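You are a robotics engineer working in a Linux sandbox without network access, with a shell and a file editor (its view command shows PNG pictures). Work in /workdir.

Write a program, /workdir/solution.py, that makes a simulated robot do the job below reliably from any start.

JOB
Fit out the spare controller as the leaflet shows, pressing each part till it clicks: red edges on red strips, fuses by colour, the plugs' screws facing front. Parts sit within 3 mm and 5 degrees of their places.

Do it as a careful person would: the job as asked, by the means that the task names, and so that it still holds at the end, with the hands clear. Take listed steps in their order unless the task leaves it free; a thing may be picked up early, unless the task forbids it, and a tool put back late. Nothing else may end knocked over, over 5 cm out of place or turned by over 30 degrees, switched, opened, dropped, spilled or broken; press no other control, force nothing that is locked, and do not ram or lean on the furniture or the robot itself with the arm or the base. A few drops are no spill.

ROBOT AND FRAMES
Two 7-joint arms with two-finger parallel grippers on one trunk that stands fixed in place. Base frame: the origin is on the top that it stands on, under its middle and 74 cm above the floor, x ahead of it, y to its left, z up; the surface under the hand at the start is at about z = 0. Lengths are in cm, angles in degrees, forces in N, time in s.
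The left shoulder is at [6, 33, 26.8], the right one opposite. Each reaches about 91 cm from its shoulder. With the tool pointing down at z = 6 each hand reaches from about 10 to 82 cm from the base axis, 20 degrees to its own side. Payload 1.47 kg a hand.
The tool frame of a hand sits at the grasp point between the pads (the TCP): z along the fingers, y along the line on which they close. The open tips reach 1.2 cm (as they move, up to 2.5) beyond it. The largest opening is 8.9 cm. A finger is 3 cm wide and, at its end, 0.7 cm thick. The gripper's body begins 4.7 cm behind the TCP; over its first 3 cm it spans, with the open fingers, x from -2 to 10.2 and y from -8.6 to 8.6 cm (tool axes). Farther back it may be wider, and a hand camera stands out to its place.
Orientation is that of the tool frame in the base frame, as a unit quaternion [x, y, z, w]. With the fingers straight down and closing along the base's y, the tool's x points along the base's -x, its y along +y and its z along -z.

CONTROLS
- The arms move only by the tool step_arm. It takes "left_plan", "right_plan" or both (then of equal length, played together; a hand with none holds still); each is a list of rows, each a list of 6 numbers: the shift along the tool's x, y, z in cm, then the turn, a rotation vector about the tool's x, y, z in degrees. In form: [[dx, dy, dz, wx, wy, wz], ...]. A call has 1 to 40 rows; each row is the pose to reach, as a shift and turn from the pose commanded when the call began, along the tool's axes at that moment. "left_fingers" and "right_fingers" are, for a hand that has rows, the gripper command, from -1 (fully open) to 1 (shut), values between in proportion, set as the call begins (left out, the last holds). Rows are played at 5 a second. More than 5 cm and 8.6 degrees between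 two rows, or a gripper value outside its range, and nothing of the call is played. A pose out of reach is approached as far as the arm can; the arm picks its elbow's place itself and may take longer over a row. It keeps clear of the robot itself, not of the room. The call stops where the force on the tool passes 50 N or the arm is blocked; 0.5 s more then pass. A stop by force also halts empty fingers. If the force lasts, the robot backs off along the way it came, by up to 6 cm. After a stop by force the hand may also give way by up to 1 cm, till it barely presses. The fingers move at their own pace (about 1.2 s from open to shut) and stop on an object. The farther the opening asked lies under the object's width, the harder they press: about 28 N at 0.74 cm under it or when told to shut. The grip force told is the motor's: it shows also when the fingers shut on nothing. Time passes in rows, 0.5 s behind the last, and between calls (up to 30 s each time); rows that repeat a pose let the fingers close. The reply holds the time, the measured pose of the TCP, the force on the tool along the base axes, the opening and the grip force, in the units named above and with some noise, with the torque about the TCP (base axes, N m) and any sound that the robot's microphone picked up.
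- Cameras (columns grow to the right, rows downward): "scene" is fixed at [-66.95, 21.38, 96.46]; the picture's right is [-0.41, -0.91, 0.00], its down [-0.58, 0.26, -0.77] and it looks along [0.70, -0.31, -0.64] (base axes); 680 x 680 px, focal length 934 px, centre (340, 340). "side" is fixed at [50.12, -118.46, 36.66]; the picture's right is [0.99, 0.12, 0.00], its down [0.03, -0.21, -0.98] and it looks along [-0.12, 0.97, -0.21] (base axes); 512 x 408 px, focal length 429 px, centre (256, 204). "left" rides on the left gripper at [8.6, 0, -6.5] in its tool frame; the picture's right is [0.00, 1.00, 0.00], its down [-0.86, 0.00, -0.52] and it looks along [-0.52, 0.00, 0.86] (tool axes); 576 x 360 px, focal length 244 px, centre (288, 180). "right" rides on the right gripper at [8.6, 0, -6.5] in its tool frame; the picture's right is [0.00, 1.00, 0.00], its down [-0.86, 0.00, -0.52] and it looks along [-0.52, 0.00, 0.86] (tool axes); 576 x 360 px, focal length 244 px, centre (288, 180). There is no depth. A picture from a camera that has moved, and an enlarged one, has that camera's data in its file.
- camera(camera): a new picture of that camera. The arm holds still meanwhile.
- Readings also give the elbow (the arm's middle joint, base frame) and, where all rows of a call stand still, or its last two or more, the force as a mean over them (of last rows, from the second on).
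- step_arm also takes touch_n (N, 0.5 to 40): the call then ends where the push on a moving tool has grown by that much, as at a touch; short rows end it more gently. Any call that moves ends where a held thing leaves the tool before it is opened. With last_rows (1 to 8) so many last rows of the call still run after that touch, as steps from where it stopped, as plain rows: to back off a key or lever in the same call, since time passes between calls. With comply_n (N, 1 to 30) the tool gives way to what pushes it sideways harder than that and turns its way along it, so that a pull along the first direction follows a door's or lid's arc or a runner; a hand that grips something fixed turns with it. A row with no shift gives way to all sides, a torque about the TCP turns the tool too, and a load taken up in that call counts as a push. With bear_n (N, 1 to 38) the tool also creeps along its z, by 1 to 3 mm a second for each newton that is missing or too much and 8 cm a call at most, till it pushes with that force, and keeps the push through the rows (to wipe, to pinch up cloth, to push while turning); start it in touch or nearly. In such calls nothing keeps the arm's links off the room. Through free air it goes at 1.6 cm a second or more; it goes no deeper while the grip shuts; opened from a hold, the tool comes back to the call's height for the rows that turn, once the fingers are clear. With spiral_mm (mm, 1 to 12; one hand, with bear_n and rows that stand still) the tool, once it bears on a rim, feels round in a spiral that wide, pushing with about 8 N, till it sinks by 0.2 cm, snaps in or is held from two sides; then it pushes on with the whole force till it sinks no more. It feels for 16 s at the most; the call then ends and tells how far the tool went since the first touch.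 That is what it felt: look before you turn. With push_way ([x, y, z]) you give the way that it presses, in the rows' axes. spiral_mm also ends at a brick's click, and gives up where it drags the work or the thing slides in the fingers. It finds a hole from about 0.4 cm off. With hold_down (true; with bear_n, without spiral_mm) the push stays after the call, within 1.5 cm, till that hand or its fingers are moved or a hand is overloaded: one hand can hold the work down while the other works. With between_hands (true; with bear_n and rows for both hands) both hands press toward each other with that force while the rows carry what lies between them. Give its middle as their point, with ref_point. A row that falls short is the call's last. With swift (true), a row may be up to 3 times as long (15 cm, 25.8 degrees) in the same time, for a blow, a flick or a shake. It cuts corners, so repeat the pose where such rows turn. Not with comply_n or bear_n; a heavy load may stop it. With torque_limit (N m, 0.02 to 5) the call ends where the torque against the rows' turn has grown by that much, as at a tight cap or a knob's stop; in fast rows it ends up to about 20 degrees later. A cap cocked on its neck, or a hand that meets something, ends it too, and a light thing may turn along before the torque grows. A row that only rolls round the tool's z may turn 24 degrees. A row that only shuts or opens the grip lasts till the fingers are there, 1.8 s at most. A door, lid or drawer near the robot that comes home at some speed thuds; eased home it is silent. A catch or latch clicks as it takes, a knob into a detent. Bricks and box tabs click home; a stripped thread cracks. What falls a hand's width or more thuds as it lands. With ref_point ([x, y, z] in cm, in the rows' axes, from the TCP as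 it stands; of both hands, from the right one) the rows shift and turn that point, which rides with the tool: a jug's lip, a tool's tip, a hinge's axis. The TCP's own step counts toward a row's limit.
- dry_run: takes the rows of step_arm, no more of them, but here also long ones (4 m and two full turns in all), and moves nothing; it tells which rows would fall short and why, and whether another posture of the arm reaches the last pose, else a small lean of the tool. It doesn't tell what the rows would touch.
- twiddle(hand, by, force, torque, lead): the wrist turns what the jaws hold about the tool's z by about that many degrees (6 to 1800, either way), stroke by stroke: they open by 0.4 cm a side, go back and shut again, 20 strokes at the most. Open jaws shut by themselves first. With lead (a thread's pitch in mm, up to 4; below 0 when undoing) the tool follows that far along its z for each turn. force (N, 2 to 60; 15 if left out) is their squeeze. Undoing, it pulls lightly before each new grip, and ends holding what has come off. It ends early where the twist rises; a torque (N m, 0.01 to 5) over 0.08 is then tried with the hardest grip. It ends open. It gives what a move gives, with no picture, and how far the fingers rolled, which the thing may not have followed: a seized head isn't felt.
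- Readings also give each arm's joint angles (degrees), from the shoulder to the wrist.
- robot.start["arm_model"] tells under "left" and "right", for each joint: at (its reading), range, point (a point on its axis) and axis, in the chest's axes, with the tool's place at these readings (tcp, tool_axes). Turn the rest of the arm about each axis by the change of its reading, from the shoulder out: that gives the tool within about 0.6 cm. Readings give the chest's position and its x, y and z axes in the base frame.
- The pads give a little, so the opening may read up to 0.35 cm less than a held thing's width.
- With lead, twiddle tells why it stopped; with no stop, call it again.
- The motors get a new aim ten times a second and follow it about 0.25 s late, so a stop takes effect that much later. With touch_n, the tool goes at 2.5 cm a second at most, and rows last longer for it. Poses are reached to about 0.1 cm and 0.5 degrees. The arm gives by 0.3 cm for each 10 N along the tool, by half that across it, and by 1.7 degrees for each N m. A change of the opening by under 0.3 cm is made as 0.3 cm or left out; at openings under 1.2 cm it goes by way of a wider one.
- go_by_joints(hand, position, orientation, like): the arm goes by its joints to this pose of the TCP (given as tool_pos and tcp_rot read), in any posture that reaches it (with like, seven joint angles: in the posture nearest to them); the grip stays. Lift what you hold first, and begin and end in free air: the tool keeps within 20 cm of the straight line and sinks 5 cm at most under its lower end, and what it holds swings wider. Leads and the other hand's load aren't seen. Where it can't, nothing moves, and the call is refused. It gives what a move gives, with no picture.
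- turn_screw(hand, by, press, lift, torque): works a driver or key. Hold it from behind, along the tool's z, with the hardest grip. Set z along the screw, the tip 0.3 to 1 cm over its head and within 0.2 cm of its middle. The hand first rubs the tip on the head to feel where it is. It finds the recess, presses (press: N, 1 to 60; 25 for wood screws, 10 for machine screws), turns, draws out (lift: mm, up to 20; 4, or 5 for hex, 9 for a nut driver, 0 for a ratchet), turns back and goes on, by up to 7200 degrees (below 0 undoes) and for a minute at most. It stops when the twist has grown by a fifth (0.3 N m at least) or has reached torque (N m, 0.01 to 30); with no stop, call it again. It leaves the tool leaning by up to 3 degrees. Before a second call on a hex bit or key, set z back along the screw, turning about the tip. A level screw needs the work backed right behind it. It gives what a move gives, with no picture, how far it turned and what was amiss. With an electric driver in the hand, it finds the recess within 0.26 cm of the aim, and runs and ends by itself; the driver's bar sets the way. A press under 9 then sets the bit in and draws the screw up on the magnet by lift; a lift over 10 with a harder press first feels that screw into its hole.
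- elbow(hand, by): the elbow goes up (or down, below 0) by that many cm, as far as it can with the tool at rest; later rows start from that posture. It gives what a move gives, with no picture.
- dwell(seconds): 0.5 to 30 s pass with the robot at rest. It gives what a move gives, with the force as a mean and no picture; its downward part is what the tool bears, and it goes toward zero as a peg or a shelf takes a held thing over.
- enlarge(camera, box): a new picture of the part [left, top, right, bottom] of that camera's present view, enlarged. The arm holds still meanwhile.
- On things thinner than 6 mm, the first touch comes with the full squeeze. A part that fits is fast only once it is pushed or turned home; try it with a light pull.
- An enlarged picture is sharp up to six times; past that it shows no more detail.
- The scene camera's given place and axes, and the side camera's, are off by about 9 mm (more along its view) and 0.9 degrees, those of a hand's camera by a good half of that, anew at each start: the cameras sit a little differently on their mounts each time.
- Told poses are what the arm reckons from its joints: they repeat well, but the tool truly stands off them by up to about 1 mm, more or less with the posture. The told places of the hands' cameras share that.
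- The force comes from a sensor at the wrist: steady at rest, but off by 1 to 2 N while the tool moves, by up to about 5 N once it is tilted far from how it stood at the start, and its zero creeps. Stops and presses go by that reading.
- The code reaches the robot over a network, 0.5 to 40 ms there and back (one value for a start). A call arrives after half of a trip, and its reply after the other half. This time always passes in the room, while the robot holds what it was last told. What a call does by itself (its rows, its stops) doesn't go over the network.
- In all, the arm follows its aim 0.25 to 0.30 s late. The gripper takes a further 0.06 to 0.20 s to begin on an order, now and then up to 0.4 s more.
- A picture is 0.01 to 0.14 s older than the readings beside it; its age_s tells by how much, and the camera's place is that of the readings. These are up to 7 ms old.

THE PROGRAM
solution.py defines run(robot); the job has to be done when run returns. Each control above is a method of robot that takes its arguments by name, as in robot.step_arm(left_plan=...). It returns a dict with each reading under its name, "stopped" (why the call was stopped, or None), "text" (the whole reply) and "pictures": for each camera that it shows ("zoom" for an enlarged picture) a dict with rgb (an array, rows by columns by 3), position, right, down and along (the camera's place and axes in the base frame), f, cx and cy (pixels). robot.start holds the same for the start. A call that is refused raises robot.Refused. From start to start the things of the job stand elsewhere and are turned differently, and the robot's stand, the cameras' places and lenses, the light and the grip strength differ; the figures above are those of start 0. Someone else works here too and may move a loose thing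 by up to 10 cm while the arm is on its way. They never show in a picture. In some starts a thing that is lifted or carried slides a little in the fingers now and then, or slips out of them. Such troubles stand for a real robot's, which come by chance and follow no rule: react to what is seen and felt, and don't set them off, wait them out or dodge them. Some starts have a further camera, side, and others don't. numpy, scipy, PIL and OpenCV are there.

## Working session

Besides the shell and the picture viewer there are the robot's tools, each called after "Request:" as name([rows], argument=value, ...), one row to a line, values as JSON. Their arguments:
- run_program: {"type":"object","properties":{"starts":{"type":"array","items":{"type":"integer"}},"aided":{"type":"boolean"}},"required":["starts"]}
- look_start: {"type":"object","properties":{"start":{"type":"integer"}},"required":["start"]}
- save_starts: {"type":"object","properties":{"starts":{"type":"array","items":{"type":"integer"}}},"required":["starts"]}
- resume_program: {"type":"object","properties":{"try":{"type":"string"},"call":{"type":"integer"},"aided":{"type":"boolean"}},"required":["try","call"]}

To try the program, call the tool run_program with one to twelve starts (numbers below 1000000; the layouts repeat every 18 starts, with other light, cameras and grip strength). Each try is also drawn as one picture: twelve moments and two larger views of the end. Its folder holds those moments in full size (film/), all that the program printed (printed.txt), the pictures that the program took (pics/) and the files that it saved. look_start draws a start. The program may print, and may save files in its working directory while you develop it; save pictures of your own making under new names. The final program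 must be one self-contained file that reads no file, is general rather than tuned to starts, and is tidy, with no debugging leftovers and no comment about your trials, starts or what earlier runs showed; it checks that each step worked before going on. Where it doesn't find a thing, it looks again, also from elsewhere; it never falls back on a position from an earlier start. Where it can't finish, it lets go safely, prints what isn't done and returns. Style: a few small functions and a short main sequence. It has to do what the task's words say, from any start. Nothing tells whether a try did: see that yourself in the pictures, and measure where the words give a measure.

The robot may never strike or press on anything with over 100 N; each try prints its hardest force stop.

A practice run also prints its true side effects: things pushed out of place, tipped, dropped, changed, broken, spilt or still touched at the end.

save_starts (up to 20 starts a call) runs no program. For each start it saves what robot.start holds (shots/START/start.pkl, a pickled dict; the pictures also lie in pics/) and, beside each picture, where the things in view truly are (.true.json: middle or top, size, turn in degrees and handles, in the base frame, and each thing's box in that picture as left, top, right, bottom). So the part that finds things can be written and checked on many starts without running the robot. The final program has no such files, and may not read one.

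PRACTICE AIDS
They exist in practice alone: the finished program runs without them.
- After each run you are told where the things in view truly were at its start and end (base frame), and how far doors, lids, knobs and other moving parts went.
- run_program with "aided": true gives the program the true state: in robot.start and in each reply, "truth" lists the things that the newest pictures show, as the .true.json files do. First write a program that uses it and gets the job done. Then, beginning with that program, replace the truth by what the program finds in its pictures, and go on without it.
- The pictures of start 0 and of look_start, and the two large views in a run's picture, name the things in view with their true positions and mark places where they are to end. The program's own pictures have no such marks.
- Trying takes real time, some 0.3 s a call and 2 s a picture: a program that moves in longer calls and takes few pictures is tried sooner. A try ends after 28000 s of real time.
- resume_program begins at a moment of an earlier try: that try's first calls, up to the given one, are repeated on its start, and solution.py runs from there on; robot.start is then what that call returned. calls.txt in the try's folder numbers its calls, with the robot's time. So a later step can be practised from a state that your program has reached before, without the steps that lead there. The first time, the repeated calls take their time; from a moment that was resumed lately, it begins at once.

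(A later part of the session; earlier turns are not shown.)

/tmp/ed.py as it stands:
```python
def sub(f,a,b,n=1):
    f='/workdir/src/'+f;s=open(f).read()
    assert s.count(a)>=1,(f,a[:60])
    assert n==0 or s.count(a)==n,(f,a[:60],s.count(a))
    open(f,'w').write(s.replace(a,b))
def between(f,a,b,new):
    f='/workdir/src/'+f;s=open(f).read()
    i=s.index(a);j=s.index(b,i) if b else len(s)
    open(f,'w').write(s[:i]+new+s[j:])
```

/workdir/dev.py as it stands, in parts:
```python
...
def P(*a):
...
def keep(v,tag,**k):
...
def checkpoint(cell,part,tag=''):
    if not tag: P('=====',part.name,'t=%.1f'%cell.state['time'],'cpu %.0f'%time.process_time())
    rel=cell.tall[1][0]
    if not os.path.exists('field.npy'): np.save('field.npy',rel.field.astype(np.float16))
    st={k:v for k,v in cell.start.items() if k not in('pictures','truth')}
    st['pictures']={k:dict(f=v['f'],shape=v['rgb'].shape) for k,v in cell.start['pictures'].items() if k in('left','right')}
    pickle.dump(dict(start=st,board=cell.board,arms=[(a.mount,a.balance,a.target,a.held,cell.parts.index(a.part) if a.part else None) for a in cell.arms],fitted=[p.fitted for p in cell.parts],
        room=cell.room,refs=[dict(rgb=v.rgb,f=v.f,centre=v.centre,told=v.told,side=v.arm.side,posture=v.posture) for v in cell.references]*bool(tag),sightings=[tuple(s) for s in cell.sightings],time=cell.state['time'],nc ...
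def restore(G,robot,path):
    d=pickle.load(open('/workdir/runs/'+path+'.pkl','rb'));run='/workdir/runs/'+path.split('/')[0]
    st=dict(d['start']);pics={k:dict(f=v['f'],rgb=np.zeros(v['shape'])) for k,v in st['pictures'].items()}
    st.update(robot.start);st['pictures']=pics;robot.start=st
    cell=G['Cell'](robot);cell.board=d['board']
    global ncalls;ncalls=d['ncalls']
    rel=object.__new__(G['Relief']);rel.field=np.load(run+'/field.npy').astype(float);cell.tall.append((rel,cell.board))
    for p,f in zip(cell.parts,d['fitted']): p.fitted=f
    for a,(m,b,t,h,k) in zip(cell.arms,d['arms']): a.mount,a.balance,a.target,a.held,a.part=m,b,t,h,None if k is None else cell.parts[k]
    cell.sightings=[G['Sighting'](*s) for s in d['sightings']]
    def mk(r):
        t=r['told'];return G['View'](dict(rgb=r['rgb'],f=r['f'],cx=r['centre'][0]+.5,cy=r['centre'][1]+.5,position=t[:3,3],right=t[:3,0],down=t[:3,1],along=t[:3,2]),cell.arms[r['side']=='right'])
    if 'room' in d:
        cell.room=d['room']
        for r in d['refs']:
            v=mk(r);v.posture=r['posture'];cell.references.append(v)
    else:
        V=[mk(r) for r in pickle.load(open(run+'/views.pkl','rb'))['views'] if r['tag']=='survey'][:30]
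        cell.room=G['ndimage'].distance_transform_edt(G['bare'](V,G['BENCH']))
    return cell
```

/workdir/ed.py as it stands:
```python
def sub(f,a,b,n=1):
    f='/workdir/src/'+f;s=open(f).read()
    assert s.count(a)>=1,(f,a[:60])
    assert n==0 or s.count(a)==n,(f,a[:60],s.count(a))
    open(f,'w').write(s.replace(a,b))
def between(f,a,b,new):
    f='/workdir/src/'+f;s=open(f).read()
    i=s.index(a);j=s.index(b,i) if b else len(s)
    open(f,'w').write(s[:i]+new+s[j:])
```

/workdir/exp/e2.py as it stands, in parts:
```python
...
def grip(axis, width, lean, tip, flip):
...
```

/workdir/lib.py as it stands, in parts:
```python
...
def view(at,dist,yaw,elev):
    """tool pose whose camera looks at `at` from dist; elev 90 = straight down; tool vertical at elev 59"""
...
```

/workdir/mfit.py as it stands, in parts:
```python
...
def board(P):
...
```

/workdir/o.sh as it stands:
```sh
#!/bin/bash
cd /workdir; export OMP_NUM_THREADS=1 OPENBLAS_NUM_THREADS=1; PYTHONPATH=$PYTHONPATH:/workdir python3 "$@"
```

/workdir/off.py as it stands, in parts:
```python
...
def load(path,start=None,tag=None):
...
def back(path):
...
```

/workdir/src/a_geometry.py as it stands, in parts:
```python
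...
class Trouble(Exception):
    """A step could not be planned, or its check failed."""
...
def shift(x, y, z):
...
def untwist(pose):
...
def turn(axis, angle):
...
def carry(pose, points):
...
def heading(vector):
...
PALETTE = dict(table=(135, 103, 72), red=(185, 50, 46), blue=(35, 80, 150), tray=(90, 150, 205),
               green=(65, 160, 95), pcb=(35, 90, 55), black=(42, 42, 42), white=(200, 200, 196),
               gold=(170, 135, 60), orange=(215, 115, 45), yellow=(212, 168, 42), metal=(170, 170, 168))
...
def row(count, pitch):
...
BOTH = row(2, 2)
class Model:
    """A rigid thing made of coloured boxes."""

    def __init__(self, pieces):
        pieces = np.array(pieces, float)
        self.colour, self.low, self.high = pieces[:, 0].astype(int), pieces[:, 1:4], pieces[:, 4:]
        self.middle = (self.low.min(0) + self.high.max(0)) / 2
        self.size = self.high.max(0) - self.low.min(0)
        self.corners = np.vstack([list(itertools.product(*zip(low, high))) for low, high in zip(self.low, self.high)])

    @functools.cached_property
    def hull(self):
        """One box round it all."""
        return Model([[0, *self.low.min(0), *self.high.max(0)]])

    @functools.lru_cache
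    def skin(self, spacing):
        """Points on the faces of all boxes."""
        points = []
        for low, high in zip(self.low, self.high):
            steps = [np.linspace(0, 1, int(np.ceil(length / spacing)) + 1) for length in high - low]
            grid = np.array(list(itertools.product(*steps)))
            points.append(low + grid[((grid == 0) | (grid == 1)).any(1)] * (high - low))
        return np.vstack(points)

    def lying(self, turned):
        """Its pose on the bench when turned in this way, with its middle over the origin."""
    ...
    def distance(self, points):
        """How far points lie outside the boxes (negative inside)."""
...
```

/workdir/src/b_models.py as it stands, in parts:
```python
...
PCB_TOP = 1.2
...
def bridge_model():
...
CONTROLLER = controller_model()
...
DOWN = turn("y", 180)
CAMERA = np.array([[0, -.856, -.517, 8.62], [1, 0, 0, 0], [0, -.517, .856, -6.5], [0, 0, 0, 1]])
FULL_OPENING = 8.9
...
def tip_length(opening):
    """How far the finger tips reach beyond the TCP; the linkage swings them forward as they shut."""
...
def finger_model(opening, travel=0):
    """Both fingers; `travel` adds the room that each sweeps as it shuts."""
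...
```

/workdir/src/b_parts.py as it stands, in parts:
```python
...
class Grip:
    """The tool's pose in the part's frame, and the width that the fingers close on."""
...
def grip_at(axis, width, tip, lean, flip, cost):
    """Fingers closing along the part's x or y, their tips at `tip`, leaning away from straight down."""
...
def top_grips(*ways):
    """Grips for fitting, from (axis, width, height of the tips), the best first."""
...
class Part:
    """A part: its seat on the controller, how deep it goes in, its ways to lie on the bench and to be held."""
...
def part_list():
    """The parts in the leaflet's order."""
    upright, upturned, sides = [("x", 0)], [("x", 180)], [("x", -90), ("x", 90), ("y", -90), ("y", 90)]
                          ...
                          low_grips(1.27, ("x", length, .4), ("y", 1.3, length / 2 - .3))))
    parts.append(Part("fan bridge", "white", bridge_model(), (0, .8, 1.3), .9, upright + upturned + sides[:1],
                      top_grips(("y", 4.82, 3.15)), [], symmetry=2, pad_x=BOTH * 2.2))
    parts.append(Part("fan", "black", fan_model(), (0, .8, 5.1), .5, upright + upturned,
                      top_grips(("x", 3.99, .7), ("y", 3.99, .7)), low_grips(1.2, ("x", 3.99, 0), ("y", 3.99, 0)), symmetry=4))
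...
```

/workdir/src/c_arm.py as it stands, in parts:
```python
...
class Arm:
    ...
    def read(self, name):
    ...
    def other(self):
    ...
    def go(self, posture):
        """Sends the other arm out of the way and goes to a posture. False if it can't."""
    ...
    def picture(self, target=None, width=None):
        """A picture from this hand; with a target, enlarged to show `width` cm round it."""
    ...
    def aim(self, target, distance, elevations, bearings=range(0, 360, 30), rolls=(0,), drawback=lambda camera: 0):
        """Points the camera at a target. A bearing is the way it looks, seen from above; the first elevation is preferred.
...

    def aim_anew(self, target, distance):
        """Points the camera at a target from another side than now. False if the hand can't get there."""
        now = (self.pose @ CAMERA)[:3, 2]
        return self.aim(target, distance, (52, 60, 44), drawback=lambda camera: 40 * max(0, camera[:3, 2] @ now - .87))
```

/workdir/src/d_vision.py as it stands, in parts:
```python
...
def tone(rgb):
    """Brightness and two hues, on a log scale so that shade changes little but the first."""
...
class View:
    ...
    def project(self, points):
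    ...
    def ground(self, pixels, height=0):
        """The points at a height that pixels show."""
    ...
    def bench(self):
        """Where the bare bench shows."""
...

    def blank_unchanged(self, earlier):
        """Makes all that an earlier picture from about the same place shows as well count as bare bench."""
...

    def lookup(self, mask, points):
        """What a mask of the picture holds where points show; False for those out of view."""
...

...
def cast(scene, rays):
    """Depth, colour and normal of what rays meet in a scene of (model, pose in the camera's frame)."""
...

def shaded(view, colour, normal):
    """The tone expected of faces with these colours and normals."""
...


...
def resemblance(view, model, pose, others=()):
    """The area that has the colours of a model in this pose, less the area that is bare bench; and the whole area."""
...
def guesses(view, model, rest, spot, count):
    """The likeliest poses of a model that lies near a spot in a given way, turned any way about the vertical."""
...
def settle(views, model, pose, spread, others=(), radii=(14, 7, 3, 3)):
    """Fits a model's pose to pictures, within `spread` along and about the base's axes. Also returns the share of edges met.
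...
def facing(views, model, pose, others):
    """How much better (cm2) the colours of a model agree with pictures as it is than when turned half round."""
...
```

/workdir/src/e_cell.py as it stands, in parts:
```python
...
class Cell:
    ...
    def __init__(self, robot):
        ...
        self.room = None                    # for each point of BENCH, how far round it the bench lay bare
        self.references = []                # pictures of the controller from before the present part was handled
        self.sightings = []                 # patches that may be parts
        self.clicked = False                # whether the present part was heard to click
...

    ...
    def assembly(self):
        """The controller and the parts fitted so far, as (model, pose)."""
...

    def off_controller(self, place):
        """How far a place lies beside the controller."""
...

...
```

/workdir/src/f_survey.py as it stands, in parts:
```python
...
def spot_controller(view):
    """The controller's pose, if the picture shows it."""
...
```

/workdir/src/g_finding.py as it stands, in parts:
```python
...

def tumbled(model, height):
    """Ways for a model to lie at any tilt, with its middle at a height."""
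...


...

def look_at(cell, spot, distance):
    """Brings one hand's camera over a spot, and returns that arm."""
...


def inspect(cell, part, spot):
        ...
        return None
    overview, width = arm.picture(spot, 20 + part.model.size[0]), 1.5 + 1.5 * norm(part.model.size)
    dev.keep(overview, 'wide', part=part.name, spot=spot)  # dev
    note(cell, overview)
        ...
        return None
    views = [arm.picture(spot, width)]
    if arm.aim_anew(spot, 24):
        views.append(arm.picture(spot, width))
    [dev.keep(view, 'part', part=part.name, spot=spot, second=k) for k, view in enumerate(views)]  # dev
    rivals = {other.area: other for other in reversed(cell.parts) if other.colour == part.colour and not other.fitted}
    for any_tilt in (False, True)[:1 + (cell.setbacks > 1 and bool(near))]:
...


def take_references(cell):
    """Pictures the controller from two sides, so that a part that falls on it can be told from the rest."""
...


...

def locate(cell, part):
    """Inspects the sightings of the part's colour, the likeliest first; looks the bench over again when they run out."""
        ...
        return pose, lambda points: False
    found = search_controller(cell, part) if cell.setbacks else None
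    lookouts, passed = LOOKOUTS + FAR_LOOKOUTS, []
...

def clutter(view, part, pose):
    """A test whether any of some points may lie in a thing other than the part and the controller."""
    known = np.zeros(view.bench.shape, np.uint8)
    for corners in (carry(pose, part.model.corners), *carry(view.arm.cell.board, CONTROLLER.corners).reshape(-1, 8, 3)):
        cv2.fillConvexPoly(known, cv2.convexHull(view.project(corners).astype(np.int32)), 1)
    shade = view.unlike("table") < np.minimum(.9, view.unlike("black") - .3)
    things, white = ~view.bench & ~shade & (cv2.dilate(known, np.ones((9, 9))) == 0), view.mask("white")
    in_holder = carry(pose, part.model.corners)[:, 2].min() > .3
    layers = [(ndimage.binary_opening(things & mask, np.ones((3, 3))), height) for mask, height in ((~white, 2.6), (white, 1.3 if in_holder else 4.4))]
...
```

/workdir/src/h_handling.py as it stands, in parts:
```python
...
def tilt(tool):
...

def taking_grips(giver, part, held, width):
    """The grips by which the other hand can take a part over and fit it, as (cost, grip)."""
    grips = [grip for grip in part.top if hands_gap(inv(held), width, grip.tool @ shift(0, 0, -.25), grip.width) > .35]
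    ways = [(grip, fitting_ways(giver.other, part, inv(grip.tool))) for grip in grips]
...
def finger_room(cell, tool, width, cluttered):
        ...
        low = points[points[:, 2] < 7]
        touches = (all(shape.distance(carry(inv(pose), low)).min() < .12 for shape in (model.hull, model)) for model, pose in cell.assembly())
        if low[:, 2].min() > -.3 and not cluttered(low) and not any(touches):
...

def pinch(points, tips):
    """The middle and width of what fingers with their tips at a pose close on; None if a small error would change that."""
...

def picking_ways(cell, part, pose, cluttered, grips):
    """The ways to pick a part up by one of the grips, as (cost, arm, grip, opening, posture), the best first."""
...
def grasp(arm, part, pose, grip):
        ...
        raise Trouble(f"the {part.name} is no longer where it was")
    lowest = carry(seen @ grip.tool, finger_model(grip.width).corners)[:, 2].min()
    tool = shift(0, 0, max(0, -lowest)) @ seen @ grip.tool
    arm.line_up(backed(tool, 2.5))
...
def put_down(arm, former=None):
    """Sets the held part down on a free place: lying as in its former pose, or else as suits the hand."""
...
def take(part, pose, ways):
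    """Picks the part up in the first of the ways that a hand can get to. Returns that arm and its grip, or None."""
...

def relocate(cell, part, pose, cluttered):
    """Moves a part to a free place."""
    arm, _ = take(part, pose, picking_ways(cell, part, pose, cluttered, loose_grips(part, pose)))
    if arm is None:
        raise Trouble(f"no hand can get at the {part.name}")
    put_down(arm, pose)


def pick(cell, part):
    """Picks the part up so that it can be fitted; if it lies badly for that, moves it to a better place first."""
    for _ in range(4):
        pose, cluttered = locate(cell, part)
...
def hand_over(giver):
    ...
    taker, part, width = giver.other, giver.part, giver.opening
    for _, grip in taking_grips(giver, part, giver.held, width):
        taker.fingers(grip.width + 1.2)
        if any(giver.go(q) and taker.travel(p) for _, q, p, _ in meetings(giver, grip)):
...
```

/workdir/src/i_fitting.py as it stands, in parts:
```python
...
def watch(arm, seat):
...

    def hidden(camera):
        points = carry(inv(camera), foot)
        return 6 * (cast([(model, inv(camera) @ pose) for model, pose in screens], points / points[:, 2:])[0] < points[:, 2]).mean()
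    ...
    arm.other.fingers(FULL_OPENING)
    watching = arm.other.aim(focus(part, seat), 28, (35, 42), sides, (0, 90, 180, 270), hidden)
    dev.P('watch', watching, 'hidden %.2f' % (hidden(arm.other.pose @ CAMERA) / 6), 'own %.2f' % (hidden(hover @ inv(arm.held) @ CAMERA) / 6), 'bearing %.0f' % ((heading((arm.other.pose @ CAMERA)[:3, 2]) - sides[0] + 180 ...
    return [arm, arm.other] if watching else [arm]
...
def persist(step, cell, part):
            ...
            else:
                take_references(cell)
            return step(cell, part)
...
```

View /workdir/v/a.png

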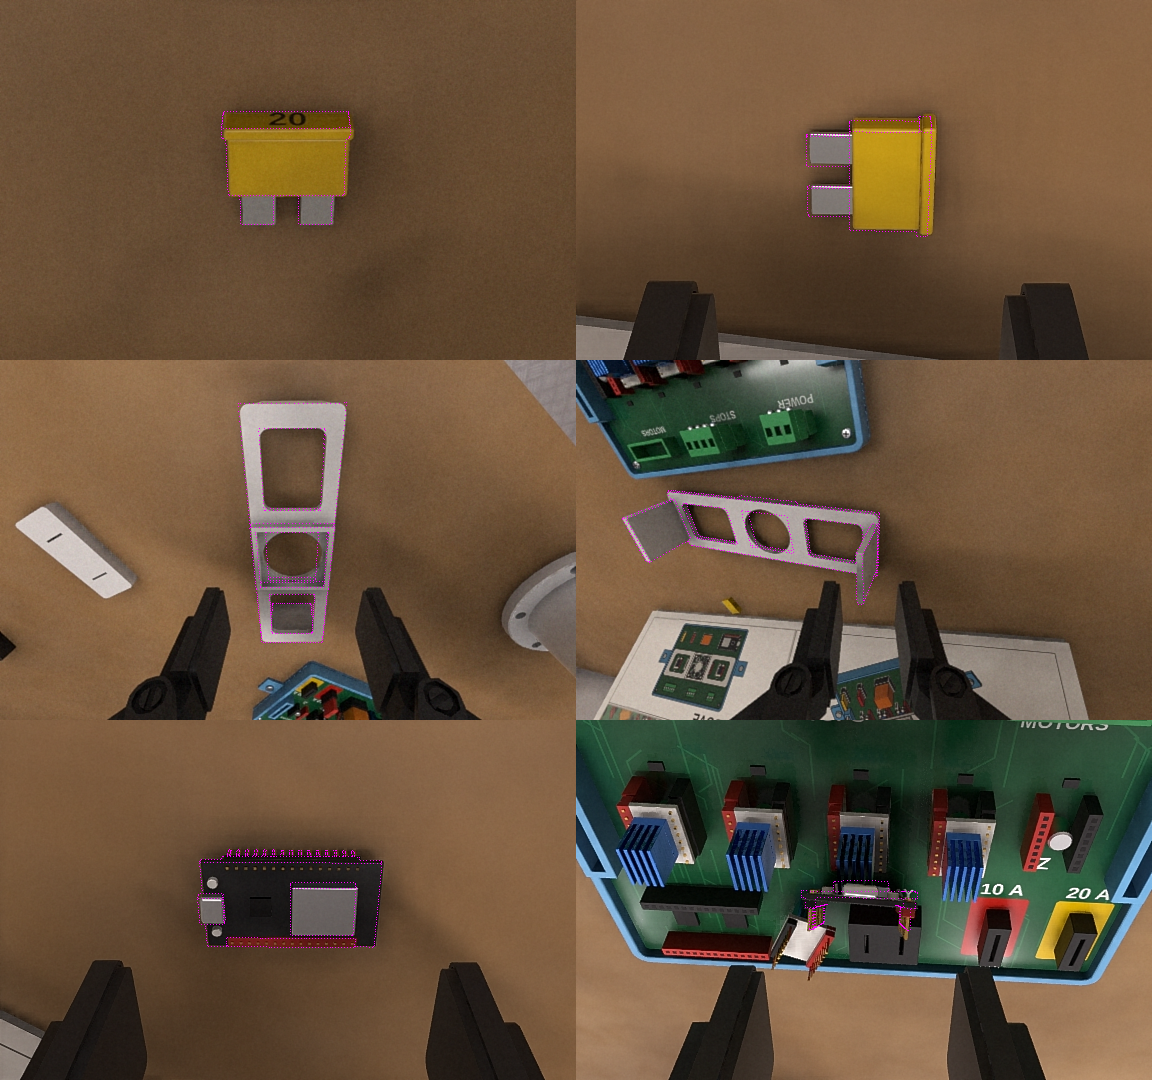

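```bash
cd /workdir; python3 - <<'E'
from ed import *
# geometry
sub('a_geometry.py','''    @functools.lru_cache
    def skin''','''    @functools.cached_property
    def body(self):
        """The model without its pins and labels."""
        return Model(np.c_[self.colour, self.low, self.high][(self.high - self.low).min(1) > .1])

    @functools.lru_cache
    def skin''')
# vision
between('d_vision.py','    def blank_unchanged','    def lookup','''    def everywhere(self, height):
        """For each pixel, the point at a height that it shows."""
        return self.ground(np.indices(self.size[::-1])[::-1].reshape(2, -1).T, height).reshape(*self.size[::-1], 3)

    def changes(self, earlier):
        """Where the picture shows a thing that an earlier one from about the same place does not."""
        source = earlier.project(self.everywhere(2)).astype(np.float32)
        before = cv2.remap(earlier.tone, source, None, cv2.INTER_LINEAR, borderMode=cv2.BORDER_REPLICATE)
        offset = cv2.phaseCorrelate(self.tone[..., 1].copy(), before[..., 1].copy(), cv2.createHanningWindow(self.size, cv2.CV_32F))[0]
        before = ndimage.shift(before, (-offset[1], -offset[0], 0), order=1, mode="nearest")
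        change = np.maximum(self.tone - cv2.dilate(before, None), cv2.erode(before, None) - self.tone).max(-1)
        changed = ndimage.binary_closing(cv2.blur(change, (3, 3)) > .07, np.ones((3, 3))) & ~self.bench
        return ndimage.binary_opening(changed, np.ones((5, 5)))

    def blank(self, mask):
        """Makes a part of the picture count as bare bench."""
        self.levels[mask] = np.array(PALETTE["table"]) // 4

''')
# cell
sub('e_cell.py','''        self.references = []                # pictures of the controller from before the present part was handled
''','''        self.reference = None               # a picture of the controller from before the present part was handled
''')
sub('e_cell.py','''    def off_controller''','''    def floor(self, margin=0):
        """A function that gives the height of the bench or the assembly under points, with all boxes widened by a margin."""
        corners = np.vstack([carry(inv(self.board) @ pose, model.corners) for model, pose in self.assembly()]).reshape(-1, 8, 3)
        low, high = corners.min(1) - margin, corners.max(1) + [margin, margin, 0]

        def height(points):
            x, y, _ = carry(inv(self.board), points).T[..., None]
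            return (high[:, 2] * ((x > low[:, 0]) & (x < high[:, 0]) & (y > low[:, 1]) & (y < high[:, 1]))).max(1)

        return height

    def off_controller''')
sub('c_arm.py','''    def aim_anew(self, target, distance):
        """Points the camera at a target from another side than now. False if the hand can't get there."""
        now = (self.pose @ CAMERA)[:3, 2]
        return self.aim(target, distance, (52, 60, 44), drawback=lambda camera: 40 * max(0, camera[:3, 2] @ now - .87))
''','')
s=open('src/c_arm.py').read().rstrip('\n')+'\n';open('src/c_arm.py','w').write(s)
sub('d_vision.py','''def shaded(view''','''def hidden(scene, camera, points):
    """The share of the points that a scene of (model, pose) hides from a camera."""
    points = carry(inv(camera), points)
    return (cast([(model, inv(camera) @ pose) for model, pose in scene], points / points[:, 2:])[0] < points[:, 2]).mean()


def shaded(view''')
G='g_finding.py'
between(G,'def tumbled','def look_at','''def landed(view, model, pose, floor):
    """The pose slid along the line of sight till the model rests on what is under it."""
    for _ in range(2):
        points, sight = carry(pose, model.skin(norm(model.size) / 12)), carry(pose, model.middle) - view.pose[:3, 3]
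        pose = shift(*sight / sight[2] * np.percentile(floor(points) - points[:, 2], 97)) @ pose
    return pose


def tumbled_guesses(view, model, spot):
    """Likely poses of a model that may lie at any tilt near a spot."""
    turns = [turn("x", np.degrees(np.arccos(up))) @ turn("z", 137.5 * k) for k, up in enumerate(row(60, 2 / 60))]
    turns += [turn("x", angle) for angle in (0, 90, 180, 270)] + [turn("y", angle) for angle in (90, 270)]
    floor = view.arm.cell.floor(-.05)
    return [landed(view, model, guess, floor) for turned in turns
            for guess in guesses(view, model, shift(0, 0, spot[2] - 1) @ model.lying(turned), spot, 2)]


def recognise(views, part, spot, any_tilt=False):
    """The part's likeliest pose near a spot, as (how much speaks for it, quality from 0 to 1, pose)."""
    model, others, results = part.model, views[0].arm.cell.assembly(), []
    if any_tilt:
        tries, spread = tumbled_guesses(views[0], model, spot), [.3, .3, .3, 10, 10, 10]
    else:
        tries, spread = [guess for rest in part.rests for guess in guesses(views[0], model, rest, spot, 4)], [.3, .3, .1, 2, 2, 8]

    def colours(pose):
        return np.sum([resemblance(view, model, pose, others) for view in views], 0)

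    for guess in sorted(tries, key=lambda guess: -colours(guess)[0])[:24]:
        pose, share = settle(views, model, guess, spread, others, (20, 14, 7, 5, 3, 3)[not any_tilt:])
        alike, area = colours(pose)
        dev.P('  guess', part.name, untwist(pose).round(1), 'share %.2f alike %.2f of %.2f' % (share, alike, area))  # dev
        results.append((share ** 2 * alike, share * np.clip(alike / (area + .1) / .3, 0, 1), pose))
    evidence, quality, pose = max(results, key=lambda result: result[0])
    if len(part.seats) == 1 and facing(views, model, pose, others) < 0:
        pose = settle(views, model, pose @ turn("z", 180), spread, others)[0]
    return evidence, quality, pose


def close_views(arm, part, spot):
    """Enlarged pictures of a spot: from where the hand is and, if it can get there, from another side."""
    width, first = 1.5 + 1.5 * norm(part.model.size), (arm.pose @ CAMERA)[:3, 2]
    views, around = [arm.picture(spot, width)], spot + np.array(list(itertools.product(BOTH / 2, BOTH / 2, (-.3, .3))))

    def drawback(camera):
        return 40 * max(0, camera[:3, 2] @ first - .89) + 4 * hidden(arm.cell.assembly(), camera, around)

    if arm.aim(spot, 24, (52, 60, 44), drawback=drawback):
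        views.append(arm.picture(spot, width))
    [dev.keep(view, 'part', part=part.name, spot=spot, second=k) for k, view in enumerate(views)]  # dev
    return views


''')
sub(G,'''    overview, width = arm.picture(spot, 20 + part.model.size[0]), 1.5 + 1.5 * norm(part.model.size)
''','''    overview = arm.picture(spot, 20 + part.model.size[0])
''')
between(G,'''    views = [arm.picture(spot, width)]
    if arm.aim_anew''','    rivals =','''    views = close_views(arm, part, spot)
''')
between(G,'def take_references','def locate','''def take_reference(cell):
    """Pictures the controller from above, so that a part that falls on it can be told from the rest."""
    arm = look_at(cell, cell.board[:3, 3], 27)
    cell.reference = arm and arm.picture(cell.board[:3, 3], 24)
    arm and dev.keep(cell.reference, 'ref')  # dev


def search_controller(cell, part):
    """The part's pose and a test for clutter round it, if it has come to lie on or against the controller; otherwise None."""
    arm = cell.reference.arm
    arm.fingers(FULL_OPENING)
    if not arm.go(cell.reference.posture):
        return None
    overview = arm.picture(cell.board[:3, 3], 24)
    dev.keep(overview, 'again', part=part.name)  # dev
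    changed = overview.changes(cell.reference)
    _, _, stats, middles = cv2.connectedComponentsWithStats(np.uint8(changed))
    spots, areas = overview.ground(middles[1:], 2.2), stats[1:, cv2.CC_STAT_AREA] * (25 / overview.f) ** 2
    strays = [spots[k] for k in np.argsort(-areas) if areas[k] > .7 and cell.off_controller(spots[k]) < 1.5]
    dev.P('strays', np.round(strays, 1).tolist(), areas[areas > .3].round(1))  # dev
    for spot in strays[:2]:
        if arm.go(overview.posture):
            views = close_views(arm, part, spot)
            views[0].blank(~overview.lookup(ndimage.binary_dilation(changed, iterations=3), views[0].everywhere(2.2)))
            _, quality, pose = recognise(views, part, spot, any_tilt=True)
            dev.P('stray', untwist(pose).round(1), 'quality %.2f' % quality)  # dev
            if quality > .33:
                return pose, clutter(overview, part, pose)
    return None


''')
sub(G,'if cell.setbacks else None','if cell.setbacks and cell.reference else None')
sub(G,'''    for corners in (carry(pose, part.model.corners), *carry(view.arm.cell.board, CONTROLLER.corners).reshape(-1, 8, 3)):
''','''    pieces = np.vstack([carry(place, model.corners) for model, place in view.arm.cell.assembly()]).reshape(-1, 8, 3)
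    for corners in (carry(pose, part.model.corners), *pieces):
''')
sub(G,'other than the part and the controller."""','other than the part and the assembly."""')
sub(G,'in_holder = carry(pose, part.model.corners)[:, 2].min() > .3','in_holder = carry(pose, part.model.corners)[:, 2].min() > .3')
I='i_fitting.py'
sub(I,'take_references(cell)','take_reference(cell)')
between(I,'''
    def hidden(camera):''','''    sides =''','')
sub(I,'(0, 90, 180, 270), hidden)','(0, 90, 180, 270), lambda camera: 6 * hidden(screens, camera, foot))')
sub(I,'hidden(arm.other.pose @ CAMERA) / 6','hidden(screens, arm.other.pose @ CAMERA, foot)')
sub(I,'hidden(hover @ inv(arm.held) @ CAMERA) / 6','hidden(screens, hover @ inv(arm.held) @ CAMERA, foot)')
H='h_handling.py'
sub(H,'shape.distance(carry(inv(pose), low)).min() < .12','shape.distance(carry(inv(pose), low + [0, 0, .16])).min() < .12')
between(H,'def pinch','def picking_ways','''def pinch(model, tips):
    """The middle and width of what fingers close on, with their tips at a pose in the model's frame, and how much of it they cover.

    None if they would bear on pins, or if a small error would change the width.
    """
    def between_pads(shape, margin):
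        x, y, z = carry(inv(tips), shape.skin(.15)).T
        return y[(abs(x) < 1.55 + margin) & (z < margin)]

    surely, maybe = between_pads(model.body, -.12), between_pads(model, .12)
    if len(surely) and np.ptp(maybe) - np.ptp(surely) < .2 and 1 < np.ptp(maybe) < FULL_OPENING - 2:
        return (maybe.max() + maybe.min()) / 2, np.ptp(maybe), len(surely) / len(model.body.skin(.15))
    return None


def loose_grips(cell, part, pose):
    """Grips that only serve to shift a part, the best first: across any fairly level axis, askew, leaning, off its middle or high up."""
    middle, corners, floor, grips = carry(pose, part.model.middle), carry(pose, part.model.corners), cell.floor(.15), []
    usual = [abs(grip.tool[:3, 1]).argmax() for grip in part.top + part.low]
    slopes = np.degrees(np.arcsin(np.clip(pose[2, :3], -1, 1)))
    for axis, skew, cant, lean in itertools.product(np.flatnonzero(abs(slopes) < 37), row(3, 20), row(3, 15), row(9, 13)):
        level = shift(*middle[:2], 0) @ turn("z", heading(pose[:3, axis]) + 90 + skew)
        slant = turn("x", cant - slopes[axis]) @ turn("y", lean) @ DOWN
        span = round(min(np.ptp(corners @ (level @ slant)[:3, 1]), FULL_OPENING - 2) + .6, 1)
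        fingers = finger_model(span, .1).skin(.35) - [0, 0, tip_length(span)]
        for aside in row(11, .36):
            tips = level @ shift(aside, 0, 0) @ slant
            points = carry(tips, fingers[fingers[:, 2] > -3])
            lowest = (floor(points) - points[:, 2]).max()
            for lift in {max(lowest, height - points[:, 2].min()) for height in (middle[2] - .8, corners[:, 2].max() - .9)}:
                pads = inv(pose) @ shift(0, 0, lift) @ tips
                centre, width, share = pinch(part.model, pads) or (0, 0, 0)
                cost = tilt(tips) / 25 + abs(cant) / 10 + abs(skew) / 15 + abs(aside) / 3 + 3 * (1 - share) + (axis not in usual)
                grips += [Grip(pads @ shift(0, centre, -tip_length(width)) @ turn("z", flip), width, cost) for flip in (0, 180) if width]
    return sorted(grips, key=lambda grip: grip.cost + cell.random.random() * cell.setbacks)


''')
sub(H,'''    lowest = carry(seen @ grip.tool, finger_model(grip.width).corners)[:, 2].min()
''','''    corners = carry(seen @ grip.tool, finger_model(grip.width).corners)
    lowest = (corners[:, 2] - np.minimum(arm.cell.floor()(corners), PCB_TOP)).min()
''')
between(H,'def relocate','def pick(','''def relocate(cell, part, pose, cluttered):
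    """Moves a part to a free place."""
    grips = loose_grips(cell, part, pose)
    for first in range(0, len(grips), 200):
        arm, _ = take(part, pose, picking_ways(cell, part, pose, cluttered, grips[first:first + 200]))
        if arm:
            return put_down(arm, pose)
    raise Trouble(f"no hand can get at the {part.name}")


''')
sub(H,'def taking_grips(giver, part, held, width):','def taking_grips(giver, part, held, width, gap=.35):')
sub(H,'grip.width) > .35]','grip.width) > gap]')
sub(H,'taking_grips(giver, part, giver.held, width):\n        taker','taking_grips(giver, part, giver.held, width) or taking_grips(giver, part, giver.held, width, .2):\n        taker')
sub('b_parts.py','''    parts.append(Part("fan bridge", "white", bridge_model(), (0, .8, 1.3), .9, upright + upturned + sides[:1],
                      top_grips(("y", 4.82, 3.15)), [], symmetry=2, pad_x=BOTH * 2.2))
''','''    by_deck = [grip_at("y", 4.82, (x, 0, 4.1), 180, flip, 1) for x in BOTH * 4.3 for flip in (0, 1)]
    by_deck += [Grip(shift(x, side * .9, 3.65) @ turn("x", side * 90) @ turn("z", flip) @ shift(0, 0, -tip_length(.3)), .3, 1)
                for x in BOTH * 4.8 for side in BOTH for flip in (0, 180)]
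    parts.append(Part("fan bridge", "white", bridge_model(), (0, .8, 1.3), .9, upright + upturned + sides[:1],
                      top_grips(("y", 4.82, 3.15)), by_deck, symmetry=2, pad_x=BOTH * 2.2))
''')
s=open('dev.py').read()
s=s.replace("v=mk(r);v.posture=r['posture'];cell.references.append(v)","v=mk(r);v.posture=r['posture'];cell.reference=v")
s=s.replace("for v in cell.references]*bool(tag)","for v in [cell.reference] if v]*bool(tag)")
open('dev.py','w').write(s)
E
cat > grasp_stats.py <<'E'
from off import *
import time
from multiprocessing import Pool
dev.P=lambda *a:None
def job(k):
    cell,recs=back('039_start39/ck00');del recs
    for j,p in enumerate(cell.parts): p.fitted=j<k
    part=cell.parts[k];rng=np.random.default_rng(k);out=[]
    while len(out)<8:
        rest=part.rests[rng.integers(min(len(part.rests),1 if 'fuse' in part.name else 6))]
        pose=cell.board@shift(*rng.uniform([-8,-6],[8,6]),1.24)@turn('z',rng.uniform(0,360))@rest
        pts=carry(pose,part.model.skin(.15))
        if (cell.floor()(pts)-pts[:,2]).max()>.08: continue
        t=time.process_time();g=loose_grips(cell,part,pose);t1=time.process_time()-t;w=[]
        for f in range(0,len(g),200):
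            w=picking_ways(cell,part,pose,lambda p:False,g[f:f+200])
            if w: break
        out.append('%s n=%d %s t=%.0f/%.0f'%(carry(inv(cell.board)@pose,part.model.middle)[:2].round(1),len(g),'c%.1f tilt%.0f'%(w[0][2].cost,tilt(pose@w[0][2].tool)) if w else 'NONE',t1,time.process_time()-t))
    return part.name+'\n  '+'\n  '.join(out)
if __name__=='__main__':
    with Pool(2) as p: print('\n'.join(p.map(job,[3,7,9,11],1)))
E
time ./o.sh grasp_stats.py
```

```text
stepper driver 4
  [-4.2  3.6] n=1534 c1.9 tilt13 t=1/4
  [ 3.1 -2.5] n=2834 c1.9 tilt13 t=1/5
  [ 3.3 -1.5] n=1172 c1.7 tilt0 t=1/4
  [-3.2  2.9] n=26 c5.1 tilt13 t=1/1
  [-3.3  4.5] n=1080 c1.6 tilt0 t=1/6
  [-5.1  3. ] n=18 c5.7 tilt26 t=1/1
  [7.5 3.4] n=1948 c0.7 tilt0 t=1/3
  [ 3.3 -5.4] n=2008 c0.8 tilt0 t=1/3
red fuse
  [2.  4.8] n=0 NONE t=1/1
  [-1.6 -4.8] n=0 NONE t=1/1
  [-4.   3.7] n=0 NONE t=1/1
  [2.  3.6] n=2 c5.2 tilt26 t=1/1
  [-2.  -1.5] n=0 NONE t=1/1
  [ 6.1 -1.5] n=0 NONE t=1/1
  [-5.8  3.1] n=0 NONE t=1/1
  [-4.1 -1.3] n=0 NONE t=1/1
3-pole plug
  [-3.2  2.9] n=432 c2.3 tilt0 t=1/7
  [-6.6 -1.6] n=956 c2.3 tilt0 t=1/4
  [-0.4  3.5] n=926 c1.8 tilt0 t=1/6
  [-4.4 -1.5] n=360 c3.4 tilt0 t=1/4
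  [2.8 3.6] n=848 c2.0 tilt0 t=2/5
  [ 2.2 -2.1] n=0 NONE t=1/1
  [-0.2  3. ] n=1116 c2.2 tilt0 t=2/5
  [-4.5  3.2] n=772 c1.7 tilt0 t=1/4
6-pole plug
  [-3.3  2.7] n=1814 c2.5 tilt0 t=2/4
  [-3.  3.] n=52 c3.8 tilt13 t=2/2
  [3.1 3.4] n=340 c3.4 tilt0 t=2/7
  [ 2.3 -1.9] n=946 c2.8 tilt0 t=2/4
  [-1.5  2.8] n=1816 c2.5 tilt0 t=2/4
  [-1.8  2.9] n=1822 c2.5 tilt0 t=2/4
  [-1.8 -2.2] n=1404 c2.1 tilt0 t=2/4
  [ 0.2 -2.1] n=600 c2.6 tilt0 t=2/4
real	1m6.616s
user	1m50.809s
sys	0m4.779s
```

```bash
cd /workdir; python3 - <<'E'
from ed import *
H='h_handling.py'
between(H,'def pinch','def loose_grips','''def pinch(model, tips):
    """The middle and width of what fingers close on, with their tips at a pose in the model's frame, and a cost; or None.

    It costs to cover little of the part, to bear on pins, and to close on a width that a small error would change.
    """
    def between_pads(shape, margin):
        x, y, z = carry(inv(tips), shape.skin(.15)).T
        return y[(abs(x) < 1.55 + margin) & (z < margin)]

    surely, maybe = between_pads(model.body, -.12), between_pads(model, .12)
    if not len(surely) or not 1 < np.ptp(maybe) < FULL_OPENING - 2 or np.ptp(maybe) - np.ptp(surely) > .75:
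        return None
    cost = 3 * (1 - len(surely) / len(model.body.skin(.15))) + 3 * (np.ptp(maybe) - np.ptp(surely) > .2)
    return (maybe.max() + maybe.min()) / 2, np.ptp(maybe), cost


''')
sub(H,'row(3, 20), row(3, 15), row(9, 13)','row(5, 18), row(3, 15), row(9, 13)')
sub(H,'''                centre, width, share = pinch(part.model, pads) or (0, 0, 0)
                cost = tilt(tips) / 25 + abs(cant) / 10 + abs(skew) / 15 + abs(aside) / 3 + 3 * (1 - share) + (axis not in usual)
''','''                centre, width, cost = pinch(part.model, pads) or (0, 0, 0)
                cost += tilt(tips) / 25 + abs(cant) / 10 + abs(skew) / 15 + abs(aside) / 3 + (axis not in usual)
''')
E
sed -i 's/\[3,7,9,11\]/[7,8]/' grasp_stats.py; ./o.sh grasp_stats.py
cat > /tmp/t.py <<'E'
from off import *
cell,vs,d=load('runs/039_start25')
print(untwist(d['board']))
for v in vs:
    if v.rec['tag']=='survey' and v.f<300:
        p=spot_controller(v);print(v.arm.side,None if p is None else untwist(p).round(2))
cell.board=d['board']
import time
for v in vs:
    if v.rec['tag']=='calib':
        t=time.time()
        pose,share=settle([v],CONTROLLER,cell.board,[1,1,1,2,2,2],radii=(36,24,14,8,4,3))
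        g=guesses(v,CONTROLLER,turn('z',untwist(cell.board)[5]),cell.board[:3,3],1)[0]
        p2,s2=settle([v],CONTROLLER,g,[1,1,1,2,2,2],radii=(24,14,8,4,3))
        print(v.arm.side,'%.2f'%share,untwist(g).round(1),untwist(p2).round(2),'%.2f'%s2,'%.1f'%(time.time()-t))
E
./o.sh /tmp/t.py
```

```text
red fuse
  [2.  4.8] n=8 c7.9 tilt3 t=2/3
  [-1.6 -4.8] n=0 NONE t=2/2
  [-4.   3.7] n=6 c9.6 tilt26 t=2/3
  [2.  3.6] n=4 c9.1 tilt13 t=2/2
  [-2.  -1.5] n=0 NONE t=2/2
  [ 6.1 -1.5] n=0 NONE t=2/2
  [-5.8  3.1] n=6 c6.8 tilt3 t=2/2
  [-4.1 -1.3] n=0 NONE t=2/2
yellow fuse
  [-1.  -1.5] n=0 NONE t=2/2
  [-1.2  3.3] n=6 c5.4 tilt26 t=2/2
  [1.3 4. ] n=2 NONE t=2/2
  [-0.5  3. ] n=6 c5.0 tilt39 t=2/3
  [-2.1 -1.8] n=0 NONE t=2/2
  [ 6.4 -2.1] n=0 NONE t=2/2
  [ 1.3 -1.7] n=0 NONE t=2/2
  [ 6.3 -2. ] n=0 NONE t=2/2
[ 19.337  -4.598  -0.034  -0.033  -0.04  -90.711]
right [ 19.34  -4.6   -0.03  -0.03  -0.04 -90.71]
left [ 18.43  -2.82   0.01  -0.04  -0.   -89.15]
left 0.42 [ 17.7  -2.9  -0.   -0.   -0.  -90.7] [ 18.16  -3.11  -0.26   0.69  -0.02 -89.51] 0.78 0.9
left 0.77 [ 18.4  -2.7   0.   -0.   -0.  -90.7] [ 18.35  -3.05  -0.37   0.17  -0.29 -89.37] 0.77 1.0
left 0.43 [ 18.4  -3.5   0.   -0.   -0.  -90.7] [ 18.53  -3.27  -0.24  -0.05   0.91 -89.6 ] 0.85 0.9
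left 0.40 [ 18.2  -2.8   0.   -0.   -0.  -90.7] [ 18.42  -2.85  -0.34  -1.16   0.26 -89.36] 0.78 0.9
left 0.34 [ 18.4  -3.   -0.   -0.   -0.  -90.7] [ 18.68  -2.73  -0.29  -0.67  -0.12 -89.43] 0.82 1.0
right 0.85 [ 19.9  -3.8  -0.   -0.   -0.  -90.7] [ 19.73  -3.99  -0.56   0.3   -0.3  -90.04] 0.84 1.0
right 0.80 [ 18.9  -3.4   0.   -0.   -0.  -90.7] [ 19.42  -3.58  -1.32   0.1   -0.14 -90.15] 0.81 1.0
right 0.44 [ 19.7  -1.4   0.   -0.   -0.  -90.7] [ 19.63  -1.91  -0.69   0.58   0.25 -90.  ] 0.81 1.0
right 0.20 [ 17.1  -2.5   0.   -0.   -0.  -90.7] [ 17.42  -2.43  -1.29  -0.55   0.67 -90.11] 0.83 1.0
right 0.31 [ 16.5  -1.3  -0.   -0.   -0.  -90.7] [ 17.1   -1.97  -0.55  -0.35   0.45 -90.03] 0.77 1.0
```

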